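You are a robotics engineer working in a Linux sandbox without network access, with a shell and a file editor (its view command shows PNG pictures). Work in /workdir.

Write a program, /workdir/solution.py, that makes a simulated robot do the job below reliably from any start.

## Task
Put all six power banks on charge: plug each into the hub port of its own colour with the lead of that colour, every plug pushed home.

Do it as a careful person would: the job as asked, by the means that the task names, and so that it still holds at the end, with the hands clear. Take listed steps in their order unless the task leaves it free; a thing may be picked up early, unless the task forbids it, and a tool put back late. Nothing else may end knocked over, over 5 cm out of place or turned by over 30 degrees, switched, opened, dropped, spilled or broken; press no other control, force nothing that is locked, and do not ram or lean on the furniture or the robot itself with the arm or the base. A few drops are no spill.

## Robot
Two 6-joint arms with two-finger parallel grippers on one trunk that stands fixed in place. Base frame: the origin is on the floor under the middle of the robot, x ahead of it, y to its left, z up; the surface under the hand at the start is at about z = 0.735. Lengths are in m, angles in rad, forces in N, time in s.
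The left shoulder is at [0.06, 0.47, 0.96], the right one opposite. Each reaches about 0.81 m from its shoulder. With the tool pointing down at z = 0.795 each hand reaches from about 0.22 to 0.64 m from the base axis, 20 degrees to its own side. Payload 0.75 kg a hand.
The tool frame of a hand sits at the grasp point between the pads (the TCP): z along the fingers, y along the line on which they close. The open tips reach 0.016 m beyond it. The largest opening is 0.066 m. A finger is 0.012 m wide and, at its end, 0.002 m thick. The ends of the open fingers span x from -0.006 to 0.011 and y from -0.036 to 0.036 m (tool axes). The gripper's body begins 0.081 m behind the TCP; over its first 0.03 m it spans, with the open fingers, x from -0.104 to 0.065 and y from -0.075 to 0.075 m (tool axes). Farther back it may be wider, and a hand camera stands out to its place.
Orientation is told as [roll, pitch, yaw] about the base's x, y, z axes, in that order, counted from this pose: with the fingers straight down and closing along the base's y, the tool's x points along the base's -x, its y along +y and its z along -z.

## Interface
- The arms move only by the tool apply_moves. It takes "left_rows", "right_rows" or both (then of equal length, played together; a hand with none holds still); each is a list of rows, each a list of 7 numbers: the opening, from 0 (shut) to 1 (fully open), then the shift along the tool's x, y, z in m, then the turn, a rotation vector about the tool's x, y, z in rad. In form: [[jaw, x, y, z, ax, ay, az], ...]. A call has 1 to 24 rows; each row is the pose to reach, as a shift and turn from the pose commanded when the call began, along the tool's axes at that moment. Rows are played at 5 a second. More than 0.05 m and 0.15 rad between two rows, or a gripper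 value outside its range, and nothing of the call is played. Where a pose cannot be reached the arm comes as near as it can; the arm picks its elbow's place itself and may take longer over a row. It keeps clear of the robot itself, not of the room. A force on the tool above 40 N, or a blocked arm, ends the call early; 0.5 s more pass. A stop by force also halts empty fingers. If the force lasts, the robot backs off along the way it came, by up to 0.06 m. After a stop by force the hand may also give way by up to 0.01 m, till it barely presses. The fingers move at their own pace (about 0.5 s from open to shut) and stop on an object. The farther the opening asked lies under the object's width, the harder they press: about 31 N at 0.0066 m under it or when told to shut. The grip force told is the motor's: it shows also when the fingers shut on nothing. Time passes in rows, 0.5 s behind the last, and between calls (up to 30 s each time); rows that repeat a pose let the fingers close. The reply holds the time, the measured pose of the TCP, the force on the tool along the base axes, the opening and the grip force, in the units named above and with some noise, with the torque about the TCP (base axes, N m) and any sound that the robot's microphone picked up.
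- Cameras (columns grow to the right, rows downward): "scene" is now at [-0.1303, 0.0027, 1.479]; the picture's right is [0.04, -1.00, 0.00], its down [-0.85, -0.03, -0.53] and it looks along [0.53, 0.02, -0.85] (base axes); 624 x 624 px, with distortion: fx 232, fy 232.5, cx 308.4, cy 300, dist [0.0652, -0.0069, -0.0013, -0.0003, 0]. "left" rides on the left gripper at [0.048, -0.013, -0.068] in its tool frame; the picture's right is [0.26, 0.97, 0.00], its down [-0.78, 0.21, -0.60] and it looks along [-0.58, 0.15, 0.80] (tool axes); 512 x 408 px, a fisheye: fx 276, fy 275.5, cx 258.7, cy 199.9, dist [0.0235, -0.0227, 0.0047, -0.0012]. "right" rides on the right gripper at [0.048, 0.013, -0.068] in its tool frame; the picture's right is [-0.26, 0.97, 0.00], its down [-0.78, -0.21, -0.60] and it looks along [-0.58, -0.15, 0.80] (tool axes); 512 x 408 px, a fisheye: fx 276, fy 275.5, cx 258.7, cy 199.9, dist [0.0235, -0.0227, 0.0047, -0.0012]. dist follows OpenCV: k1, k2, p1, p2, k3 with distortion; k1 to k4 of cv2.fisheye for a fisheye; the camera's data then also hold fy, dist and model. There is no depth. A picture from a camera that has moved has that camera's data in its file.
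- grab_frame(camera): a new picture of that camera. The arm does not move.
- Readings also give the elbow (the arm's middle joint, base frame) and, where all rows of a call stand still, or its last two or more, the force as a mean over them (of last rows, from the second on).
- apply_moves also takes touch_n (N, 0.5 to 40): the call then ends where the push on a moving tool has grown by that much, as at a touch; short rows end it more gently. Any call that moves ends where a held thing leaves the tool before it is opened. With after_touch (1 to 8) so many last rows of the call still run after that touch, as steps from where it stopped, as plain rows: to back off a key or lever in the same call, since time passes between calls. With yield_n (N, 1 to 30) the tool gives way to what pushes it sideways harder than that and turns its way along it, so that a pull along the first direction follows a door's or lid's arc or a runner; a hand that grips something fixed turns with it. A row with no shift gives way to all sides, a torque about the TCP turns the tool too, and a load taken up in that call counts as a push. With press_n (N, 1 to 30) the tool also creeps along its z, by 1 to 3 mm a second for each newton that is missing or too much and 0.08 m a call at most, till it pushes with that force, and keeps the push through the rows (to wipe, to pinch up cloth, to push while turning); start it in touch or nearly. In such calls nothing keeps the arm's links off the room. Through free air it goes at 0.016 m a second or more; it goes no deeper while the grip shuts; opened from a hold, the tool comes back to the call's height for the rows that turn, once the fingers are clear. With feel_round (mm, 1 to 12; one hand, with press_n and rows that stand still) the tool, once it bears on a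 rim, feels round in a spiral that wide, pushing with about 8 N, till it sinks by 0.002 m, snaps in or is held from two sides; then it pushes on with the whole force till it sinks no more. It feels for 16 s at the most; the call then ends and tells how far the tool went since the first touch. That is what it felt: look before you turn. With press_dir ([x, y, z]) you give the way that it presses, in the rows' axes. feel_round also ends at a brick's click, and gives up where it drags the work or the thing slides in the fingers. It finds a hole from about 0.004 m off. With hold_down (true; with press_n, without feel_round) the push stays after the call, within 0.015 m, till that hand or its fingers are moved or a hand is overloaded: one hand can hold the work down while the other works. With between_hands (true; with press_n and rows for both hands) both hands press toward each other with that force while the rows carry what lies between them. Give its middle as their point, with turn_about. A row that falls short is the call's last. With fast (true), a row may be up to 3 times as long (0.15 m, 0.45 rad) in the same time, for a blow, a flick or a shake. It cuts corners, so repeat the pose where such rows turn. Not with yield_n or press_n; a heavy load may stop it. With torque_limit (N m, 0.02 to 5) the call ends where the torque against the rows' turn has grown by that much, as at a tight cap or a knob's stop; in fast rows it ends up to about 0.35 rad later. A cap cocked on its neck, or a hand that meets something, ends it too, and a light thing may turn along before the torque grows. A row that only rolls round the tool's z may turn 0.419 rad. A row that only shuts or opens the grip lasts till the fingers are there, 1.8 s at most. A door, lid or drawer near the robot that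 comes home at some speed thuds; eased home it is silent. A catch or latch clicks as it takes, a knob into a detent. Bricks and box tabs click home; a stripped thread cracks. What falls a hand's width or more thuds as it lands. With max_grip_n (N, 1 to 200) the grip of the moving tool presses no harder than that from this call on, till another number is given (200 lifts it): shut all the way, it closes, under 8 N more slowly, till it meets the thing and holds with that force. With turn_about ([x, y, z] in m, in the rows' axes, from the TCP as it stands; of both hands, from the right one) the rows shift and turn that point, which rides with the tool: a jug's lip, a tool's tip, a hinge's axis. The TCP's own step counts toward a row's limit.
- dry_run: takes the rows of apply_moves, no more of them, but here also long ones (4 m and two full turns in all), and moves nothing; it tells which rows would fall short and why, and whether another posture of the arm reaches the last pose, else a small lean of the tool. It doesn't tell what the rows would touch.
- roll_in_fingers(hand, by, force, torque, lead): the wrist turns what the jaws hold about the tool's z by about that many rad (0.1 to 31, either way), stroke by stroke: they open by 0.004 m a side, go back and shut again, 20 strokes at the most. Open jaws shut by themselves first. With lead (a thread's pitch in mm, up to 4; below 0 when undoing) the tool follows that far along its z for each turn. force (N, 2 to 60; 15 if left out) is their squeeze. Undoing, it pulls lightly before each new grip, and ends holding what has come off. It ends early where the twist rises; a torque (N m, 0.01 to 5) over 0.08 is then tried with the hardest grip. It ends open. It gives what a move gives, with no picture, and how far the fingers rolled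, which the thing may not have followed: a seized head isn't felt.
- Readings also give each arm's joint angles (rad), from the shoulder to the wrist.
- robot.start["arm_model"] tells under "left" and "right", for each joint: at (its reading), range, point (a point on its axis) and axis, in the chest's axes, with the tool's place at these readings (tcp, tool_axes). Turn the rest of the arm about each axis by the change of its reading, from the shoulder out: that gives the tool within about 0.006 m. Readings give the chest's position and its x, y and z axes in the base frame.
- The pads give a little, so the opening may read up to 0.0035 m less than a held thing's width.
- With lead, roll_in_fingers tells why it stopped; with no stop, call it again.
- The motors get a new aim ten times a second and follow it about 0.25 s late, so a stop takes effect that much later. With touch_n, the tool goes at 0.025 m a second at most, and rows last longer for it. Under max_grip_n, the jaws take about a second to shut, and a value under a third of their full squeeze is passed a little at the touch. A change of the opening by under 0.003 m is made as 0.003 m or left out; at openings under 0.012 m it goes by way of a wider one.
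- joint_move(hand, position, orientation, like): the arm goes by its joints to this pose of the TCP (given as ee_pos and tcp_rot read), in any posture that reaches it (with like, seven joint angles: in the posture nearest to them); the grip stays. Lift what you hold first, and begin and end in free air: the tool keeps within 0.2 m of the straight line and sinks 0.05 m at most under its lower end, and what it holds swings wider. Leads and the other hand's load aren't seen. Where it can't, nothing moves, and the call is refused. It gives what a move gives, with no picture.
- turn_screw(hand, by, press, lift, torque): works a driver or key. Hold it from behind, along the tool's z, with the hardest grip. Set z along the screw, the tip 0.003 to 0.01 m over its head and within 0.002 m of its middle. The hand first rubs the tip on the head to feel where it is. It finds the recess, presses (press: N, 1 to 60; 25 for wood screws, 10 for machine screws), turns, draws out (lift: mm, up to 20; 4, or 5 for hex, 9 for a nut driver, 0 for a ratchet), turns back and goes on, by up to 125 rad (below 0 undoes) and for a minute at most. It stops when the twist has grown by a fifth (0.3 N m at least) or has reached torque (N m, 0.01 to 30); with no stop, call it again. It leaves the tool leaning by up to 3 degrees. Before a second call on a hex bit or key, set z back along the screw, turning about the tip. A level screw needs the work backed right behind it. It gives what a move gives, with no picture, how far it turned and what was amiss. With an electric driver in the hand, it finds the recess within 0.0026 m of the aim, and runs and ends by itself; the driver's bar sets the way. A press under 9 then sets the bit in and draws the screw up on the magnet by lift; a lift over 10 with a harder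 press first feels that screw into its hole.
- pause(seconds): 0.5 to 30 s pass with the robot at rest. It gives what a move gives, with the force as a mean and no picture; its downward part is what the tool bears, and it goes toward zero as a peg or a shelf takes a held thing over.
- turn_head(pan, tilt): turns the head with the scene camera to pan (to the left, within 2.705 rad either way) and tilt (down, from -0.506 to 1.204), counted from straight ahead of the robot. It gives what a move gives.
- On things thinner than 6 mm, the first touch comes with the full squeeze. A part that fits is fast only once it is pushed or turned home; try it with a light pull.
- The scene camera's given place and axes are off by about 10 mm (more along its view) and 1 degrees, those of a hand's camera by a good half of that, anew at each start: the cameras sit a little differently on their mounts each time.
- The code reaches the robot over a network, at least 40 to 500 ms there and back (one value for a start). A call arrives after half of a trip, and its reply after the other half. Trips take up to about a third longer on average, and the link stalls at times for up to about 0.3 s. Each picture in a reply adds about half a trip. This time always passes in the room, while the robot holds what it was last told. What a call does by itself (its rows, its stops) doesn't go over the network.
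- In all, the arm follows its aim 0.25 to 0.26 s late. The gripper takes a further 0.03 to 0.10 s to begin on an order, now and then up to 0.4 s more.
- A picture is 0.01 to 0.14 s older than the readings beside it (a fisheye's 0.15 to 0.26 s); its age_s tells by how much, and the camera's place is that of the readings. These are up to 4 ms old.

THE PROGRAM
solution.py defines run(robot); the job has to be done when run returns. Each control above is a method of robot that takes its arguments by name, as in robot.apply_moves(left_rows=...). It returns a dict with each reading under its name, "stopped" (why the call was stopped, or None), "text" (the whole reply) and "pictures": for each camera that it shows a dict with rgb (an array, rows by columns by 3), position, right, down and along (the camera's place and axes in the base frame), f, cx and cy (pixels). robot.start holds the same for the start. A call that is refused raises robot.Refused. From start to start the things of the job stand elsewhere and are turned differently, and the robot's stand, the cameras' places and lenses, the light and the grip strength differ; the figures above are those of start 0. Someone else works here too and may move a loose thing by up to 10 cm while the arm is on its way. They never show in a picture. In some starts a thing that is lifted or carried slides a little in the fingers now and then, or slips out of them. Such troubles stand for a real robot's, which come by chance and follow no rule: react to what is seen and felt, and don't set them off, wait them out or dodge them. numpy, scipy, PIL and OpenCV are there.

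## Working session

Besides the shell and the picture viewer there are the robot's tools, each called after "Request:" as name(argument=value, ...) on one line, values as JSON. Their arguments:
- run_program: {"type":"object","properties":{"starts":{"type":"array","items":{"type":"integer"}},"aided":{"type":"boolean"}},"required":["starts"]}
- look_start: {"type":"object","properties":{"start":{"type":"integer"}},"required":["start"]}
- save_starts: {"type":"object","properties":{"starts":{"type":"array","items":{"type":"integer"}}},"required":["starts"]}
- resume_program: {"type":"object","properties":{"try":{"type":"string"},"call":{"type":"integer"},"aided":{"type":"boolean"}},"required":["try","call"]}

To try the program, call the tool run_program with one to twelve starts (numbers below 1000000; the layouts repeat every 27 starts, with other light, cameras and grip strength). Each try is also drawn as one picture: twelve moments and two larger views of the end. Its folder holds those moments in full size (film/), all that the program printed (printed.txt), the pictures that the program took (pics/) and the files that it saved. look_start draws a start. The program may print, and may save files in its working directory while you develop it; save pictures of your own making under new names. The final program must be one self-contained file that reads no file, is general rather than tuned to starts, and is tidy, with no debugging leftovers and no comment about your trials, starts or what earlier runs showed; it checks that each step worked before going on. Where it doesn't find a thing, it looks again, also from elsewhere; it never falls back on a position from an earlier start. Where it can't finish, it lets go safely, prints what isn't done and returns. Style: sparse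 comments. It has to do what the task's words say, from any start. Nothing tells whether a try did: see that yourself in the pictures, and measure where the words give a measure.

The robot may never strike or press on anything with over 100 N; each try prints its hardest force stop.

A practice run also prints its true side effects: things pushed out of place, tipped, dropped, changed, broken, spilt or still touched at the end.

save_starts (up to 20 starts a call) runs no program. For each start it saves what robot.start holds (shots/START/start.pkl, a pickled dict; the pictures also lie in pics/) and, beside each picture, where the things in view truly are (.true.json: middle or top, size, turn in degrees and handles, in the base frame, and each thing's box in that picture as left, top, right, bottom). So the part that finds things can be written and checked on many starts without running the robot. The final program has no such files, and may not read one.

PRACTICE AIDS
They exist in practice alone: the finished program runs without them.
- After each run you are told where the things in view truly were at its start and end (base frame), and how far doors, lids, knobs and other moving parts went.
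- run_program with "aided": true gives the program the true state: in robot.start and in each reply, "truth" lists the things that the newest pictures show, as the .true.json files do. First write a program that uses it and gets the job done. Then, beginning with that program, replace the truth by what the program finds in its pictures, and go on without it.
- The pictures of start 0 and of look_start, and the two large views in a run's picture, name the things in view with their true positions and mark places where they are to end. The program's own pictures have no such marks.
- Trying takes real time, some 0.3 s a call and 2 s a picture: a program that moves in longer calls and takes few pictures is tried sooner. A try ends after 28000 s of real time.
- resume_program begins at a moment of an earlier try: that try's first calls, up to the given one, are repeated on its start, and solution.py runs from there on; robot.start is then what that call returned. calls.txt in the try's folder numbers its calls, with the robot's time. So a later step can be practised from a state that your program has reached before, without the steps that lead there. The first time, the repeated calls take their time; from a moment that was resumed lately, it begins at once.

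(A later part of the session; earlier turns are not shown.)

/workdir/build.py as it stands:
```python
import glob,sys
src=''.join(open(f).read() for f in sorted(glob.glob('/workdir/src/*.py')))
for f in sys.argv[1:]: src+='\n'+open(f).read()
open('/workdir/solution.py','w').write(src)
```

```bash
cd /workdir; wc -l src/*.py solution.py xlib.py; python3 build.py xlib.py; python3 lint.py; ls; ls tmp | head -50
```

```text
   183 src/a_base.py
   137 src/b_fit.py
    64 src/b_hand.py
    89 src/c_station.py
   146 src/c_tplug.py
    83 src/c_ucord.py
   205 src/d_arm.py
    41 src/e_room.py
   297 src/f_plan.py
   862 src/g_job.py
     8 src/h_run.py
  2150 solution.py
    34 xlib.py
  4299 total
undefined {}
unused ['SCENE', 'rays', 'run', 'MM']
set only ['used', 'x']
no attr []
an1.py
an10.py
an11.py
an12.py
an13.py
an2.py
an3.py
an4.py
an5.py
an6.py
an7.py
an8.py
an9.py
ba0.py
ba1.py
ba2.py
ba3.py
ba4.py
build.py
cam.py
colstat.py
dev.py
e1.py
e2.py
e3.py
e4.py
e5.py
ed.py
edge0.py
exp1.py
exp2.py
exp3.py
exp4.py
exp5.py
exp6.py
fing0.py
fing1.py
fing2.py
kin.py
lay.py
lib0.py
lint.py
mont.py
pics
plat.py
res.py
runs
shots
solution.py
src
start0
summ.py
t_cord.py
t_cord2.py
t_cord3.py
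t_f.py
t_ferry.py
t_hold.py
t_hub.py
t_land.py
t_lay.py
t_line.py
t_mask.py
t_near.py
t_ov.py
t_ov2.py
t_ov3.py
t_ov4.py
t_ov5.py
t_pl.py
t_plan.py
t_play.py
t_port.py
t_port2.py
t_post.py
t_side.py
t_st.py
t_v.py
t_w.py
t_w2.py
t_w3.py
t_w4.py
t_w5.py
tmp
v1.py
w0.py
x_hair.py
x_plat.py
xferry.py
xlib.py
a.png
all.py
b.png
ba.pkl
c.png
e1.py
e2.py
e3.py
f1.txt
f2.txt
lay.pkl
lay.png
m.png
m2.png
mounts.pkl
plsets.pkl
src_023
src_024
src_025
src_027
src_030
st.pkl
stM.pkl
stf.pkl
v.py
xres.py
```

```bash
cd /workdir; cat src/a_base.py src/d_arm.py
```

```text
"""Puts six power banks on charge: each lead's wide plug into the hub, its narrow plug into the bank."""
from collections import Counter, namedtuple
from contextlib import contextmanager
from itertools import product

import cv2
import numpy as np
from scipy.ndimage import gaussian_filter1d, map_coordinates
from scipy.spatial import KDTree
from scipy.spatial.transform import Rotation

MM = 0.001
DEG = np.pi / 180
TABLE = 0.735
COLOURS = ("red", "yellow", "green", "blue", "pink", "white")
WHITE = 5
DOWN = np.diag([-1.0, 1.0, -1.0])
EX, EY, EZ = np.eye(3)


# ---------------------------------------------------------------- geometry

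def pose(p=(0, 0, 0), R=None):
    T = np.eye(4)
    T[:3, 3] = p
    if R is not None:
        T[:3, :3] = R
    return T


def rot(v):
    return cv2.Rodrigues(np.array(v, float))[0]


def rotvec(R):
    return Rotation.from_matrix(R[:3, :3]).as_rotvec()


def inv(T):
    return pose(-T[:3, :3].T @ T[:3, 3], T[:3, :3].T)


def put(T, X):
    return np.asarray(X, float) @ T[:3, :3].T + T[:3, 3]


def twist(x):
    return pose(x[:3], rot(x[3:6]))


def untwist(T):
    return np.r_[T[:3, 3], rotvec(T)]


def flat(x, y, z, yaw):
    return pose((x, y, z), rot((0, 0, yaw)))


def moved(T, by):
    return pose(T[:3, 3] + by, T[:3, :3])


def heading(T):
    return np.arctan2(T[1, 0], T[0, 0])


def corners(lo, hi):
    return np.array([(x, y, z) for x in (lo[0], hi[0]) for y in (lo[1], hi[1]) for z in (lo[2], hi[2])])


def wrap(a):
    return (a + np.pi) % (2 * np.pi) - np.pi


def norm(v):
    return float(np.linalg.norm(v))


def ramp(v, lo, hi):
    return np.clip((v - lo) / (hi - lo), 0, 1)


# ---------------------------------------------------------------- pictures

class Picture:
    def __init__(self, data):
        self.rgb = np.asarray(data["rgb"]).astype(np.float32)
        self.h, self.w = self.rgb.shape[:2]
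        self.f = np.array([data["f"], data.get("fy", data["f"])])
        self.c = np.array([data["cx"], data["cy"]])
        self.k = np.r_[np.asarray(data.get("dist", ()), float), np.zeros(5)][:5]
        self.fisheye = data.get("model") == "fisheye"
        u, _, v = np.linalg.svd(np.array([data["right"], data["down"], data["along"]], float).T)
        self.told = pose(data["position"], u @ v)
        self.cam = self.told
        self.hidden = np.zeros((self.h, self.w), bool)
        self._maps = None

    def project(self, X):
        """Pixels of points given in the camera's axes."""
        k = self.k
        if self.fisheye:
            r = np.hypot(X[..., 0], X[..., 1]) + 1e-12
            t = np.arctan2(r, X[..., 2])
            s = np.minimum(t * t, 2.0)
            xy = X[..., :2] * (t * (1 + s * (k[0] + s * (k[1] + s * (k[2] + s * k[3])))) / r)[..., None]
        else:
            z = np.maximum(X[..., 2], 1e-3)
            a, b = X[..., 0] / z, X[..., 1] / z
            s = np.minimum(a * a + b * b, 5.0)
            g = 1 + s * (k[0] + s * (k[1] + s * k[4]))
            xy = np.stack([a * g + 2 * k[2] * a * b + k[3] * (s + 2 * a * a),
                           b * g + k[2] * (s + 2 * b * b) + 2 * k[3] * a * b], -1)
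        return xy * self.f + self.c

    def rays(self, uv):
        """Directions in the base frame that the pixels of a fisheye look along."""
        xy = (np.asarray(uv, float) - self.c) / self.f
        r = np.linalg.norm(xy, axis=-1, keepdims=True) + 1e-12
        t, k = r, self.k
        for _ in range(5):
            s = t * t
            t = r / (1 + s * (k[0] + s * (k[1] + s * (k[2] + s * k[3]))))
        return np.concatenate([xy / r * np.sin(t), np.cos(t)], -1) @ self.cam[:3, :3].T

    def pixels(self, X):
        return self.project(put(inv(self.cam), X))

    def inside(self, uv, margin=2):
        ok = (uv > margin).all(-1) & (uv[..., 0] < self.w - 1 - margin) & (uv[..., 1] < self.h - 1 - margin)
        if self.fisheye:
            ok &= np.linalg.norm(uv - self.c, axis=-1) < 0.555 * self.w - margin
        return ok

    def lookup(self, image, uv):
        u = np.clip(np.rint(uv[..., 0]).astype(int), 0, self.w - 1)
        v = np.clip(np.rint(uv[..., 1]).astype(int), 0, self.h - 1)
        return image[..., v, u]

    def outline(self, corners, grow=0):
        """The pixels that a convex body covers."""
        t = np.linspace(0, 1, 9)[:, None, None, None]
        P = put(inv(self.cam), (corners[:, None] * t + corners[None] * (1 - t)).reshape(-1, 3))
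        mask = np.zeros((self.h, self.w), np.uint8)
        P = P[P[:, 2] > 0.002]
        if len(P):
            cv2.fillConvexPoly(mask, cv2.convexHull(np.rint(8 * self.project(P)).astype(np.int32)), 1, shift=3)
        return cv2.dilate(mask, cv2.getStructuringElement(cv2.MORPH_ELLIPSE, (2 * grow + 1,) * 2)) > 0

    def sees(self, uv, margin=2):
        return self.inside(uv, margin) & ~self.lookup(self.hidden, uv)

    @property
    def maps(self):
        """How much each pixel looks like each colour, judged against the table's wood."""
        if self._maps is None:
            rgb = cv2.GaussianBlur(self.rgb, (0, 0), 0.7)
            log = np.log(rgb + 8)
            a, b = log[..., 0] - log[..., 1], log[..., 2] - log[..., 1]
            wood = (a > 0.02) & (a < 0.3) & (b < -0.08) & (b > -0.4) & (rgb[..., 1] > 110)
            if wood.sum() > 200:
                wood &= rgb[..., 1] >= np.percentile(rgb[..., 1][wood], 40)
                a0, b0, blue = np.median(a[wood]), np.median(b[wood]), np.median(rgb[..., 2][wood])
            else:
                a0, b0, blue = 0.14, -0.21, 150.0
            a, b = a - a0, b - b0
            hue, strength = np.degrees(np.arctan2(b, a)), np.hypot(a, b)
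            lit = ramp(rgb.max(-1), 35, 55)
            maps = [ramp(abs((hue - mid + 180) % 360 - 180), half + 8, half) * ramp(strength, lo, 1.6 * lo) * lit
                    for mid, half, lo in ((3, 14, 0.3), (-90, 20, 0.28), (-155, 20, 0.25), (123, 17, 0.36), (48, 18, 0.2))]
            table = ((abs(a) < 0.1) & (b < 0.06) & (b > -0.15) & (rgb[..., 2] > 0.3 * blue)).astype(np.float32)
            shade = (cv2.blur(table * rgb[..., 2], (41, 41)) + 0.1 * blue) / (cv2.blur(table, (41, 41)) + 0.1)
            fringe = cv2.dilate(maps[COLOURS.index("blue")], np.ones((5, 5)))
            maps.append(ramp(b, 0.09, 0.15) * ramp(strength, 0.5, 0.4) * ramp(a, 0.08, 0.02)
                        * ramp(rgb[..., 2] / np.minimum(shade, blue), 0.62, 0.87) * (1 - fringe))
            self._maps = np.array(maps, np.float32)
        return self._maps

    def from_above(self, image, xs, ys, z):
        """The image as it falls on a level plane; rows follow x and columns y."""
        X, Y = np.meshgrid(xs, ys, indexing="ij")
        uv = self.pixels(np.stack([X, Y, np.full_like(X, z)], -1)).astype(np.float32)
        return cv2.remap(image, uv[..., 0], uv[..., 1], cv2.INTER_LINEAR), self.sees(uv)


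# ---------------------------------------------------------------- the arms

JOINTS = [0, 1, 3, 4, 5, 6]
FULL = 0.066
STIFFNESS = np.array([72, 240, 225, 58, 124, 10.0])


def between(A, B, t):
    return pose(A[:3, 3] + t * (B[:3, 3] - A[:3, 3]), A[:3, :3] @ rot(t * rotvec(A[:3, :3].T @ B[:3, :3])))


def steps(A, B, shift, turn):
    d = untwist(inv(A) @ B)
    n = int(max(1, np.ceil(norm(d[:3]) / shift), np.ceil(norm(d[3:]) / turn)))
    return [between(A, B, (k + 1) / n) for k in range(n)]


def gap(A, B):
    """The shift and the turn from one pose to another, along the base's axes."""
    return np.r_[B[:3, 3] - A[:3, 3], rotvec(B[:3, :3] @ A[:3, :3].T)]


def upright(p, yaw=0.0, tilt=0.0):
    """A tool pose with the fingers pointing down, leaning forward by `tilt`."""
    return pose(p, rot((0, 0, yaw)) @ rot((0, -tilt, 0)) @ DOWN)


def trace(poses, shift, turn):
    return [T for A, B in zip(poses, poses[1:]) for T in steps(A, B, shift, turn)]


class Snag(Exception):
    """A step did not work."""


class Arm:
    """One arm.  Poses given to it are true ones; `skew` and `shift` tell how its readings differ from them."""

    def __init__(self, robot, hand):
        self.robot, self.hand, self.side = robot, hand, 1 if hand == "left" else -1
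        start = robot.start
        model = start["arm_model"][hand]
        chest = pose(start["chest position"], np.array(start["chest axes"]).T)
        self.zero, self.range = np.array(model["at"])[JOINTS], np.array(model["range"])[JOINTS]
        self.points = put(chest, np.array(model["point"])[JOINTS])
        self.axes = np.array(model["axis"])[JOINTS] @ chest[:3, :3].T
        self.axes /= np.linalg.norm(self.axes, axis=1, keepdims=True)
        self.rest = chest @ pose(model["tcp"], Rotation.from_matrix(np.array(model["tool_axes"]).T).as_matrix())
        self.skew, self.shift, self.mount, self.jaw = np.eye(3), np.zeros(3), None, 1.0
        # By how much each joint trails its command when it last went down (row 0) or up (row 1).
        self.lags = np.array([[3, 26, 9, 0, 0, 0], [-4, 4, 0, 0, 0, 0]]) * 1e-3
        self.snaps, self.other = 0, None
        self.note(start)
        self.aim, self.lag, self.adrift = self.read, np.zeros(6), False

    def reading(self, reply):
        return pose(reply[self.hand + "_ee_pos"], Rotation.from_euler("xyz", reply[self.hand + "_tcp_rot"]).as_matrix() @ DOWN)

    def note(self, reply):
        of = lambda name: reply[self.hand + "_" + name]
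        self.read, self.width, self.grip = self.reading(reply), of("width"), of("grasp_force")
        self.snaps += "snap" in reply.get("text", "")
        self.force = np.array(reply.get(self.hand + "_mean force", of("ft_force")))
        q = np.array(of("joint angles"))[JOINTS]
        T, J = self.forward(q)
        weight = np.repeat([100.0, 3.0], 3)
        self.q = q + np.linalg.solve(J.T @ (weight[:, None] * J) + np.eye(6), J.T @ (weight * gap(T, self.read)))

    @property
    def tool(self):
        return pose(self.read[:3, 3] + self.shift, self.skew @ self.read[:3, :3])

    def as_read(self, T):
        return pose(T[:3, 3] - self.shift, self.skew.T @ T[:3, :3])

    def forward(self, q):
        """The tool's pose at these joint angles, and its Jacobian."""
        T, axes, points = np.eye(4), [], []
        for angle, point, axis in zip(q - self.zero, self.points, self.axes):
            axes.append(T[:3, :3] @ axis)
            points.append(put(T, point))
            R = rot(axis * angle)
            T = T @ pose(point - R @ point, R)
        T = T @ self.rest
        return T, np.vstack([np.cross(axes, T[:3, 3] - np.array(points)).T, np.array(axes).T])

    def solve(self, goal, q):
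        """Joint angles near q for a pose as read, and whether they reach it."""
        for _ in range(25):
            T, J = self.forward(q)
            miss = gap(T, goal)
            if norm(miss) < 2e-5:
                break
            step = np.linalg.solve(J.T @ J + 1e-5 * np.eye(6), J.T @ miss)
            q = np.clip(q + step / max(1, norm(step) / 0.4), *self.range.T)
        return q, norm(miss) < 1e-3

    def strain(self, poses):
        """How near each pose takes the arm to its limits: 0 at ease, 1 at a limit or where the wrist would flip."""
        T = np.array(poses)
        R, shoulder, elbow, wrist = self.skew.T @ T[:, :3, :3], *self.points[[1, 2, 4]]
        w = T[:, :3, 3] - self.shift - norm(self.rest[:3, 3] - wrist) * R[:, :, 2] - shoulder
        a, b, d = norm(elbow - shoulder), norm(wrist - elbow), np.linalg.norm(w, axis=1)
        rise = np.arcsin(w[:, 2] / d)
        upper = rise + np.arccos(np.clip((a * a + d * d - b * b) / (2 * a * d), -1, 1))
        fore = rise - np.arccos(np.clip((b * b + d * d - a * a) / (2 * b * d), -1, 1))
        F = Rotation.from_euler("ZY", np.c_[np.arctan2(w[:, 1], w[:, 0]), -fore]).as_matrix()
        M = F.transpose(0, 2, 1) @ R[:, :, ::-1] * (1, 1, -1)
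        twisted, bent, rolled = np.arctan2(M[:, 1, 0], -M[:, 2, 0]), np.arccos(np.clip(M[:, 0, 0], -1, 1)), np.arctan2(M[:, 0, 1], M[:, 0, 2])
        limits = ((d, a + b - 0.07, a + b - 0.006), (d, 0.2, 0.12), (upper, 0.3, 0.17), (bent, 0.5, 0.15), (bent, 1.9, 2.15),
                  (abs(twisted), 1.3, 2.5), (abs(rolled), 2.6, 2.97))
        return np.max([np.maximum((value - easy) / (end - easy), 0) for value, easy, end in limits], 0)

    def rows(self, aims, jaw):
        return [[float(jaw), *map(float, untwist(inv(self.aim) @ T))] for T in aims]

    def play(self, aims, jaw=None, **how):
        """Plays commanded poses."""
        self.jaw = self.jaw if jaw is None else min(1.0, jaw / FULL)
        aims = trace([self.aim] + aims, 0.048, 0.145)
        for k in range(0, len(aims), 24):
            part = aims[k:k + 24]
            self.reply = self.robot.apply_moves(**{self.hand + "_rows": self.rows(part, self.jaw)}, **how)
            self.note(self.reply)
            if self.reply["stopped"]:
                self.other.note(self.reply)
                self.other.halt()
            if self.reply["stopped"] or "out of reach" in self.reply["text"]:
                self.halt()
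                log('   SHORT', txt(self))  #D
                raise Snag(f"the {self.hand} hand was stopped")
            self.aim = part[-1]
            self.lag = self.q - self.solve(self.aim, self.q)[0]

    def halt(self):
        """After a stop the robot's own aim is only roughly known, till the next move by the joints."""
        self.aim, self.lag, self.adrift = self.read, np.zeros(6), True

    def move(self, *goals, jaw=None, step=0.03, rest=1, **how):
        """Goes through the poses in straight lines, each joint's command leading by what its friction takes."""
        path = trace([self.read] + [self.as_read(G) for G in goals], step, 3.5 * step)
        q, q0, lag, way, aims = self.q, self.q, self.lag, np.full(6, -1), []
        anchor = q
        for T in path:
            q = self.solve(T, q)[0]
            going = abs(q - anchor) > 6e-4
            way, anchor = np.where(going, q > anchor, way), np.where(going, q, anchor)
            lag = np.where(way < 0, lag, self.lags[way, range(6)])
            aims.append(self.forward(q - lag)[0])
        self.play(aims + aims[-1:] * rest, jaw, **how)
        for j in np.flatnonzero(way[:3] >= 0):
            change = 0.7 * np.clip(self.lag[j] - lag[j], -0.02, 0.02)
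            self.lags[way[j], j] += change
            self.lags[1 - way[j], j] += change * ramp(norm(q - q0), 0.03, 0.3) * 0.5
        self.lags[0] = np.maximum(self.lags[0], self.lags[1])

    def settle(self, goal, within, blocked=1.0, **how):
        """Goes to a pose, a second time if need be; a hand that comes to rest on something takes its weight off again."""
        for _ in range(2):
            self.move(goal, **how)
            miss = norm(self.tool[:3, 3] - goal[:3, 3])
            if miss > blocked:
                raise Snag(f"something is in the way of the {self.hand} hand")
            if self.force[2] > 11:
                return self.move(moved(self.tool, 0.0007 * EZ))
            if miss < within:
                return

    def sink(self, depth):
        """Goes on down in small steps till the fingertips bear on something."""
        for _ in range(round(depth / 0.0015) * (self.force[2] < 11)):
            height = self.read[2, 3]
            self.play([moved(self.aim, -0.0015 * EZ)] * 2)
            if self.force[2] > (6.5 if height - self.read[2, 3] < 0.0006 else 11):
                return

    def lean(self, T, force, lag):
        """Commands a pose as read, with the soft joints wound up so that the fingertips push with this force."""
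        q = self.solve(T, self.q)[0]
        wound = self.forward(q)[1].T @ np.r_[force, np.cross(T[:3, :3] @ (0.013 * EZ), force)] / STIFFNESS - lag
        aim = self.forward(q + wound / max(1, abs(wound).max() / 0.119))[0]
        self.play(steps(self.aim, aim, 0.004, 1) + [aim] * 2)

    def swing(self, goal):
        """Goes by the joints through free air, into the posture that the arm began in."""
        T = self.as_read(goal)
        angles = Rotation.from_matrix(T[:3, :3] @ DOWN).as_euler("xyz")
        like = np.insert(self.solve(T, self.zero)[0], 2, 0.0)
        self.note(self.robot.joint_move(hand=self.hand, position=T[:3, 3].tolist(), orientation=angles.tolist(), like=like.tolist()))
        self.aim, self.adrift = T, False
        self.lag = self.q - self.solve(T, self.q)[0]

    def open_to(self, width, **how):
        self.play([self.aim] * 2, width, **how)

    def look(self, margin=2):
        reply = self.robot.grab_frame(camera=self.hand)
        self.snaps += "snap" in reply["text"]
        pic = Picture(reply["pictures"][self.hand])
        if self.mount is not None:
            pic.cam = self.tool @ self.mount
            pic.hidden = finger_shadow(pic, self.mount, self.width, margin)
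        return pic
```

```bash
cd /workdir; cat src/e_room.py src/f_plan.py
```

```text
# ---------------------------------------------------------------- room for the hand

HUB = (((0, -0.186, -0.02), (0.161, 0.186, 0.057)), ((0.04, -0.18, 0.05), (0.161, 0.18, 0.092)))
PLATFORM = ((-1, -1, 0.6), (0.183, 1, 0.838))
Room = namedtuple("Room", "station plugs edge")


def lattice(lo, hi, spacing):
    return np.stack(np.meshgrid(*(np.linspace(a, b, int((b - a) / spacing) + 2) for a, b in zip(lo, hi))), -1).reshape(-1, 3)


def hand_points(width):
    """Points on the fingers, and points on the rest of the hand, in the tool's axes."""
    fingers = [finger_corner(width, side, which, z) for side in (1, -1) for which in ("front", "back", "front out", "back out")
               for z in np.linspace(TIP, -0.03, 6)]
    roots = lattice((-0.025, -width / 2 - 0.028, -0.06), (0.024, width / 2 + 0.028, -0.035), 0.02)
    bar = lattice((-0.04, -0.075, -0.15), (0.04, 0.075, -0.081), 0.03)
    spine = lattice((-0.104, -0.035, -0.17), (0.07, 0.035, -0.081), 0.035)
    camera = lattice((0.035, -0.035, -0.08), (0.07, 0.035, -0.06), 0.025)
    return np.array(fingers), np.vstack([roots, bar, spine, camera])


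def box_gap(P, lo, hi):
    return np.linalg.norm(np.maximum(np.maximum(lo - P, P - hi), 0), axis=-1) + np.minimum(np.maximum(lo - P, P - hi).max(-1), 0)


def plug_box(key):
    """The room that a plug in its port takes, down to what lies under it."""
    (x, y, z), (length, width, height) = port(key)[:3, 3], BODY[key[1]]
    return (x - length - BOOT[0] - 0.008, y - width / 2, z - 0.04), (x, y + width / 2, z + height / 2)


def clearance(poses, width, room):
    """For each tool pose, the hand's distance from the hub, its plugs and the platform, and but for the fingers from the table."""
    fingers, rest = (put_all(np.array(poses), P) for P in hand_points(width))
    points = np.concatenate([fingers, rest], 1)
    local = put(inv(room.station), points)
    gaps = [box_gap(local, *box).min(1) for box in HUB + tuple(map(plug_box, room.plugs))]
    return np.min(gaps + [box_gap(points, *PLATFORM).min(1), rest[..., 2].min(1) - TABLE], 0)


# ---------------------------------------------------------------- choosing grips and ways

CARRY = 0.08
STAND_OFF = 0.02
TILTS = (0.45, 0.55, 0.35, 0.65, 0.25, 0.12, 0.0)
SPARE = 0.012
HAIRPIN = 0.15
CORD_JAW = 0.024
ASIDE = 0.065
LAYING = ((0.15, 0.26), (0.15, 0.16), (0.085, 0.13), (0.035, 0.085), (0.008, 0.045), (0, 0.015))
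Plan = namedtuple("Plan", "cost arm tilt turned goal docks")


def grip_pose(X, kind, tilt, turned=False, back=0.7):
    """The tool's pose for taking a plug, the fingertips just clear of what it lies on; a roll is met halfway."""
    at = flat(*put(X, -back * BODY[kind][0] * EX), heading(X)) @ twist((0, 0, 0, np.arcsin(righted(X)[2, 1]) / 2, 0, 0))
    return at @ upright((0.005 * np.sin(tilt) - 0.003) * EZ, np.pi * turned, tilt) @ pose(-TIP * EZ)


def usual_hold(kind, tilt, turned=False):
    return inv(grip_pose(pose(), kind, tilt, turned))


def effort(arm, poses, width, room):
    """The cost of working at each pose; infinite where the arm or the hand has too little room."""
    cost = arm.strain(poses) ** 2
    near = np.flatnonzero(cost < 0.72)
    gaps = np.zeros(len(cost))
    if len(near):
        gaps[near] = clearance(np.array(poses)[near], width, room)
    return np.where(gaps > 0.005, cost + ramp(gaps, 0.012, 0.005) * 0.5, np.inf)


def passable(arm, poses, width, room, margin):
    path = trace([poses[0], *poses], 0.015, 0.06)
    strain, gaps = arm.strain(path), clearance(path, width, room)
    return strain.max() < max(1, strain[0] + 0.05) and gaps.min() > min(margin, gaps[0] - 0.002, gaps[-1] - 0.002)


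def eased(arm, T, height):
    """The pose with its fingertips at least so high, drawn toward the shoulder or pushed from it where that is needed."""
    T = moved(T, max(0, TABLE + height + TIP - T[2, 3]) * EZ)
    inward = np.r_[arm.points[1][:2] - T[:2, 3], 0]
    options = [moved(T, t * inward / norm(inward)) for t in (0, 0.015, 0.03, 0.06, -0.03, -0.06)]
    return options[np.maximum(arm.strain(options), 0.6).argmin()]


def at_ease(arm, T):
    away = T[:2, 3] - arm.points[1][:2]
    return eased(arm, upright(T[:3, 3], np.arctan2(away[1], away[0]), 0), 0.15)


def free_way(arm, goal, width, room):
    """A way for the empty hand that stays above the leads."""
    here = arm.tool
    up, over = eased(arm, here, 0.13), eased(arm, goal, 0.13)
    ways = [[up, over, goal], [up, at_ease(arm, up), over, goal], [up, at_ease(arm, over), over, goal],
            [up, at_ease(arm, up), at_ease(arm, over), over, goal]]
    if norm(gap(here, goal)[:2]) < 0.03:
        ways.insert(0, [goal])
    return next((way for way in ways if passable(arm, [here] + way, width, room, 0.012)), None)


def carry_way(arm, key, hold, start, end, room):
    """Tool poses that draw a lead low and sideways along the front of the hub, so that its other end stays on the table."""
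    a, b, width = inv(room.station) @ start, inv(room.station) @ end, BODY[key[1]][1]
    slide = [X @ inv(hold) for X in (start, moved(start, 0.012 * EZ), moved(end, 0.012 * EZ), end)]
    if b[2, 3] < 0.02 and norm(gap(a, b)[:3]) < 0.075 and passable(arm, slide, width, room, 0.008):
        return slide[1:]
    spots = [a[:2, 3]]
    if a[0, 3] > -0.035 and abs(a[1, 3]) > 0.18:
        spots.append(np.array([-0.045, np.sign(a[1, 3]) * 0.24]))
    sidelong = key[1] == WIDE and 0.02 < b[2, 3] and 0.02 < b[1, 3] - a[1, 3] < 0.2 and all(other[0] <= key[0] for other in room.plugs)
    spots.append(np.array([min(b[0, 3], -0.045), b[1, 3] - min(0.04, b[1, 3] - a[1, 3]) * sidelong]))
    lengths = np.cumsum([0] + [norm(q - p) + 1e-6 for p, q in zip(spots, spots[1:])])
    marks = np.unique(np.r_[min(0.04, lengths[-1] / 3), lengths[1:], max(lengths[-1] - 0.07, lengths[-1] * 2 / 3)])
    points = np.c_[np.interp(marks, lengths, [p[0] for p in spots]), np.interp(marks, lengths, [p[1] for p in spots])]
    share = marks / lengths[-1]
    even = heading(a) + (heading(b) - heading(a)) * share
    ahead = np.sign(b[1, 3] - a[1, 3]) * np.minimum(1, 3 * np.minimum(share, 1 - share) + 0.5 * (share < 1) * (share > 0.5))
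    for veer in (1.0, 0.5, 0) if mate(key) not in room.plugs and abs(b[1, 3] - a[1, 3]) > 0.15 else (0,):
        for dip in (0, 0.2, 0.4):
            plugs = [room.station @ flat(x, y, max(CARRY - 0.04 * sidelong, b[2, 3]), yaw + veer * turn) @ pose(R=rot((0, dip * (t < 1) * np.sign(-hold[0, 0]), 0)))
                     for (x, y), yaw, turn, t in zip(points, even, ahead, share)]
            way = [X @ inv(hold) for X in [moved(start, 0.02 * EZ)] + plugs + [end]]
            if passable(arm, [start @ inv(hold)] + way, width, room, 0.008):
                return way
    return None


def towed(spot, poses, kind):
    """About where a lead's other plug comes to lie when this one is carried through the poses."""
    for X in trace(poses, 0.02, 0.2):
        lead = put(X, -(BODY[kind][0] + 0.05) * EX)[:2]
        spot = lead + (spot - lead) * min(1, 0.19 / norm(spot - lead))
    return spot


def stand_off(key, station):
    return station @ port(key) @ pose(-(BLADE[key[1]][0] + STAND_OFF) * EX)


def dock_effort(arm, key, hold, room):
    poses = [stand_off(key, room.station) @ inv(hold), room.station @ port(key) @ inv(hold)]
    return arm.strain(poses).max() ** 2 if np.isfinite(effort(arm, poses[:1], BODY[key[1]][1], room)[0]) and arm.strain(poses[1:])[0] < 0.85 else np.inf


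def grips(arms, key, X, room, turned=False):
    kind = key[1]
    for arm in arms:
        costs = effort(arm, [grip_pose(X, kind, tilt, turned) for tilt in TILTS], girth(X, kind) + SPARE, room)
        yield from ((cost, arm, tilt) for cost, tilt in zip(costs, TILTS) if np.isfinite(cost))


def plan_direct(arms, key, X, room):
    """One grip from the table to the port."""
    options = [(cost + 2 * dock_effort(arm, key, usual_hold(key[1], tilt), room) + 6 * (tilt - 0.45) ** 2, arm, tilt)
               for cost, arm, tilt in grips(arms, key, X, room)]
    goal = stand_off(key, room.station)
    for cost, arm, tilt in sorted(options, key=lambda option: option[0]):
        if np.isfinite(cost) and carry_way(arm, key, usual_hold(key[1], tilt), X, goal, room):
            return Plan(cost, arm, tilt, False, goal, True)
    return None


def onward(arms, key, spots, room):
    """For each pose of a plug on the table, the cost of taking it from there to its port."""
    cost = np.full(len(spots), np.inf)
    for arm, tilt in product(arms, TILTS):
        hold = usual_hold(key[1], tilt)
        docking = 2 * dock_effort(arm, key, hold, room) + 6 * (tilt - 0.45) ** 2
        if np.isfinite(docking):
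            cost = np.minimum(cost, docking + 1.5 * effort(arm, spots @ inv(hold), BODY[key[1]][1] + SPARE, room))
    return cost


def plan_relay(arms, key, X, room, taken, roll):
    """A move to a free place on the table from which one grip reaches the port; the plug is put down with this roll."""
    kind, width = key[1], BODY[key[1]][1] + SPARE
    grid = np.array([(x, y, yaw) for x in np.arange(-0.14, -0.035, 0.02) for y in np.arange(-0.34, 0.35, 0.02) for yaw in np.linspace(-1.5, 1.5, 7)])
    spots = np.array([room.station @ flat(x, y, BODY[kind][2] / 2, yaw) for x, y, yaw in grid])
    along = put_all(spots, np.outer([0.01, -0.02, -0.045], EX))
    free = np.linalg.norm(along[:, :, None, :2] - taken[None, None, :, :2], axis=-1).min((1, 2))
    cost = 3 * ramp(free, 0.045, 0.015) + 0.15 * grid[:, 2] ** 2 + 3 * np.linalg.norm(spots[:, :2, 3] - X[:2, 3], axis=1)
    cost += 2 * ramp(along[:, :, 0].min(1), room.edge + 0.05, room.edge + 0.015)
    ok = along[:, :, 0].min(1) > room.edge + 0.012
    if mate(key) in room.plugs:
        ok &= np.linalg.norm(along[:, 2] - put(room.station @ port(mate(key)), -0.06 * EX), axis=1) < 0.2
    spots, cost = spots[ok], cost[ok] + onward(arms, key, spots[ok], room)
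    ok = np.isfinite(cost)
    spots, cost, options = spots[ok] @ twist((0, 0, 0.01 * abs(roll), roll, 0, 0)), cost[ok], []
    for turned in (False, True) if len(spots) else ():
        for first, arm, tilt in grips(arms, key, X, room, turned):
            total = cost + first + turned + (tilt - 0.35) ** 2 + effort(arm, spots @ inv(usual_hold(kind, tilt, turned)), width, room)
            options += [Plan(total[k], arm, tilt, turned, spots[k], False) for k in np.argsort(total)[:4] if np.isfinite(total[k])]
    for plan in sorted(options, key=lambda plan: plan.cost):
        if carry_way(plan.arm, key, usual_hold(kind, plan.tilt, plan.turned), righted(X), plan.goal, room):
            return plan
    return None


def berth(colour):
    """Where a lead's plugs should lie before they are plugged in: clear of the loop that the lead before it makes."""
    return np.array([-0.05, PORT_Y[colour] - 0.025 - ASIDE * (colour > 0)])


def lane(colour):
    """The room in front of the hub that a lead needs while it is plugged in."""
    return (-0.21, berth(colour)[1] - 0.04, 0), (0, PORT_Y[colour] + 0.01, 0)


def places(arms, colour, room, taken):
    """The best free places for a lead, as poses of the point between its plugs, each with a cost."""
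    grid = np.array(list(product(np.arange(-0.095, 0.25, 0.015), berth(colour)[1] + np.arange(-0.72, 0.72, 0.015), np.linspace(-0.9, 1.2, 8))))
    spots = room.station @ twists(np.c_[grid[:, :2], np.zeros((len(grid), 3)), grid[:, 2]])
    points = put_all(spots, np.array([(x, y, 0) for x in np.linspace(0.01, -HAIRPIN, 7) for y in (-0.028, 0.028)]))
    free = KDTree(taken[:, :2]).query(points[..., :2])[0]
    from_hub = box_gap(put(inv(room.station), points), *HUB[0]).min(1)
    depth = points[:, :6, 0].min(1) - room.edge
    cost = 10 * np.linalg.norm(grid[:, :2] - berth(colour), axis=1) + grid[:, 2] ** 2 + 3 * ramp(free[:, :6].min(1), 0.04, 0.01)
    cost += ramp(free.min(1), 0.03, 0) + ramp(from_hub, 0.04, 0.01) + 2 * ramp(depth, 0.05, 0.02)
    ok = (free[:, :6].min(1) > 0.012) & (from_hub > np.where(grid[:, 0] < -0.03, 0.018, 0.05)) & (depth > 0.02)
    ok &= (abs(points[..., 1] - room.station[1, 3]).max(1) < 0.5) & (points[..., 0].min(1) > PLATFORM[1][0] - 0.025)
    best = np.flatnonzero(ok)[np.argsort(cost[ok])[:500]]
    spots, cost = spots[best], cost[best]
    for kind, y in ((WIDE, 0.028), (NARROW, -0.028)) if len(best) else ():
        cost += 0.6 * np.minimum(onward(arms, (colour, kind), spots @ pose((0, y, BODY[kind][2] / 2)), room), 1.5)
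    return spots, cost


def cord_grip(line, i, turn, tilt, lean):
    """The tool's pose for taking a cord at a point of its line, leaning along the cord by `tilt` and across it by `lean`."""
    along = line[i - 2] - line[i + 2]
    tips = flat(*line[i, :2], max(line[i, 2] - 0.01, TABLE - 0.002), np.arctan2(along[1], along[0]))
    return tips @ pose(R=rot(lean * EX)) @ upright((0, 0, 0), turn, tilt) @ pose(-TIP * EZ)


def ferry_ways(arm, turn, line, i, spots, costs, room):
    """Ways to ferry a lead with this grip, each with its cost and its spot; the hand may lean otherwise at the end."""
    ahead = across(line)[i] * np.sign(across(line)[i] @ (line.mean(0) - line[i]))
    bend = flat(*line[i, :2], TABLE, np.arctan2(ahead[1], ahead[0]))
    leans = np.array(list(product((0, 0.3, -0.3, 0.55, -0.55, 0.8, 1.0), (0, 0.25, -0.25, 0.45, -0.45))))
    grips = np.array([cord_grip(line, i, turn, *lean) for lean in leans])
    first = effort(arm, grips, CORD_JAW, room) + np.maximum(arm.strain(pose(LAYING[0][1] * EZ) @ grips), 0.5) ** 4
    first = np.where(leans[:, 0] < 0.6, first + leans ** 2 @ (1.5, 6), np.inf)
    for lean, H in zip(leans, inv(bend) @ grips) if np.isfinite(first).any() else ():
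        joined = first + ((leans - lean) ** 2).sum(1)
        G, poses = grips[joined.argmin()], np.array([spots @ pose((x - HAIRPIN, 0, z)) @ H for x, z in LAYING])
        strains = np.array([arm.strain(stage) for stage in poses])
        for early in range(3):
            end = len(LAYING) - early
            total = costs + joined.min() + strains[:end].max(0) ** 2 + 0.3 * lean @ lean + 0.15 * early ** 2
            ok = np.flatnonzero(strains[:end].max(0) < 0.88)
            ok = ok[np.argsort(total[ok])[:40]]
            for k in ok[clearance(poses[end - 1, ok], 0.014, room) > 0.01][:2] if len(ok) else ():
                yield total[k], [G, moved(G, LAYING[0][1] * EZ), *poses[:end, k]], spots[k]


def plan_ferry(arms, line, crowd, spots, costs, room):
    """Lifts a lead by the middle of its cord till it hangs, and lays it out with its plugs at one of the spots.

    crowd: a cost for each point of the line.  Gives the arm, the point's number, the tool's poses and the spot.
    """
    holds = sorted((crowd[i] + 0.06 * (i - middle(line)) ** 2, i) for i in range(middle(line) - 2, middle(line) + 3) if line[i, 0] > room.edge - 0.04)
    for own, i in holds if len(spots) else ():
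        options = [(cost, arm, way, spot) for arm, turn in product(arms, (0, np.pi)) if own < 0.9
                   for cost, way, spot in ferry_ways(arm, turn, line, i, spots, costs, room)]
        for cost, arm, way, spot in sorted(options, key=lambda option: option[0]):
            if passable(arm, way, 0.004, room, 0.008):
                log('  ferry cost %.2f' % (own + cost), arm.hand, i - middle(line), len(way), show(inv(room.station) @ spot), 'lean %.2f' % way[0][2, 1])  #D
                return arm, i, way, spot
    return None


def plan_draw(arms, key, X, other, bend, room, taken):
    """A short pull on a plug that brings the middle of its cord into the open, away from the robot and the table's edge."""
    kind, along = key[1], put(X, -BODY[key[1]][0] * EX) - bend
    along = along * (1, 1, 0) / norm(along[:2])
    pulls = np.array([d * rot(a * EZ) @ along for d in (0.03, 0.045, 0.06) for a in np.linspace(-0.9, 0.9, 7)])
    spots, bends = np.array([moved(X, pull) for pull in pulls]), bend + 0.7 * np.outer(pulls @ along, along)
    body, tree = put_all(spots, np.outer([0.01, -0.015, -0.04], EX)), KDTree(taken[:, :2])
    free = KDTree(np.r_[taken[:, :2], put(other, np.outer([0.01, -0.015, -0.04], EX))[:, :2]]).query(body[..., :2])[0].min(1)
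    cost = 3 * ramp(free, 0.035, 0.015) + 2 * ramp(tree.query(bends[:, :2])[0], 0.025, 0.005) + 10 * (X - other)[:3, 3] @ along
    cost += 30 * np.maximum(max(room.edge, PLATFORM[1][0] + 0.07) - bends[:, 0], 0) + ((pulls - np.outer(pulls @ along, along)) ** 2).sum(1) * 300
    cost[(free < 0.012) | (body[..., 0].min(1) < room.edge + 0.02) | (box_gap(put(inv(room.station), body), *HUB[0]).min(1) < 0.012)] = np.inf
    options = []
    for first, arm, tilt in grips(arms, key, X, room):
        total = cost + first + (tilt - 0.35) ** 2 + effort(arm, spots @ inv(usual_hold(kind, tilt)), BODY[kind][1] + SPARE, room)
        options.append(Plan(total.min(), arm, tilt, False, spots[total.argmin()], False))
    return min((plan for plan in options if np.isfinite(plan.cost)), key=lambda plan: plan.cost, default=None)


def plan_brace(arm, key, station):
    """The pose for pressing on a bank, as near to the hub's middle as the other hand at the port allows."""
    spots = [station @ upright((x, y, BANK_TOP), -arm.side * turn, tilt) @ pose(-TIP * EZ)
             for y in sorted(BANK_Y, key=abs) if (y - port(key)[1, 3]) * arm.side > 0.16
             for x in (0.09, 0.07) for turn in (0.5, 0.8) for tilt in (0.45, 0.6)]
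    costs = [max(arm.strain([T, moved(T, 0.04 * EZ)]).max(), 0.5) + 0.003 * k for k, T in enumerate(spots)]
    return spots[np.argmin(costs)] if spots and min(costs) < 0.95 else None


def plan_tug(arms, key, line, room, taken, crowd):
    """Where to take a cord, and where to draw it so that the plug at the line's start comes to lie in the open.

    crowd: a cost for each point of the line.  Gives the arm, the point's number and the tool's poses.
    """
    options, boxes = [], [HUB[0]] + [plug_box(other) for other in room.plugs]
    pulls = np.array([(d * np.cos(a), d * np.sin(a), 0) for d in (0.04, 0.07, 0.1) for a in np.arange(24) * 15 * DEG])
    for i in range(3, min(len(line) - 2, 30)):
        along, rod = line[i - 2] - line[i + 2], line[i] - line[0]
        if abs(along[2]) > 0.6 * norm(along) or line[i, 2] < TABLE or np.isinf(crowd[i]):
            continue
        ends = line[i] + pulls
        trail = (line[0] - ends) * (1, 1, 0)
        trail /= np.linalg.norm(trail, axis=1, keepdims=True) + 1e-9
        plug = (ends + (norm(rod) + 0.015) * trail) * (1, 1, 0) + CORD_Z * EZ
        gaps = np.min([box_gap(put(inv(room.station), plug), *box) for box in boxes], 0)
        free = np.linalg.norm(plug[:, None, :2] - taken[None, :, :2], axis=-1).min(1)
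        cost = 3 * ramp(gaps, 0.06, 0) + ramp(free, 0.04, 0.01) + 3 * ramp(plug[:, 0], room.edge + 0.05, room.edge)
        cost += 0.5 * (1 - trail @ room.station[:3, 0]) + 6 * i * LINK + crowd[i]
        ok = pulls @ rod > 0.2 * np.linalg.norm(pulls, axis=1) * norm(rod)
        if mate(key) in room.plugs:
            ok &= np.linalg.norm(ends - boot_end(room.station @ port(mate(key)), 1 - key[1]), axis=1) < CORD - i * LINK - 0.025
        for k in np.flatnonzero(ok)[np.argsort(cost[ok])[:4]]:
            for arm in arms:
                for turn, tilt, lean in product((0, np.pi), (0.3, 0, 0.55), (0, 0.35, -0.35)):
                    G = cord_grip(line, i, turn, tilt, lean)
                    way = [G, moved(G, 0.006 * EZ), moved(G, 0.7 * pulls[k] + 0.006 * EZ), moved(G, pulls[k] + (CORD_Z + 0.012 - put(G, TIP * EZ)[2]) * EZ)]
                    strain = arm.strain(way).max()
                    if strain < 0.85:
                        options.append((cost[k] + strain ** 2 + abs(lean), arm, i, way))
    for _, arm, i, way in sorted(options, key=lambda option: option[0]):
        if clearance(way[:1], 0.02, room)[0] > 0.006 and clearance(way[-1:], 0.016, room)[0] > 0.015 and passable(arm, way, 0.004, room, 0.008):
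            return arm, i, way
    return None
```

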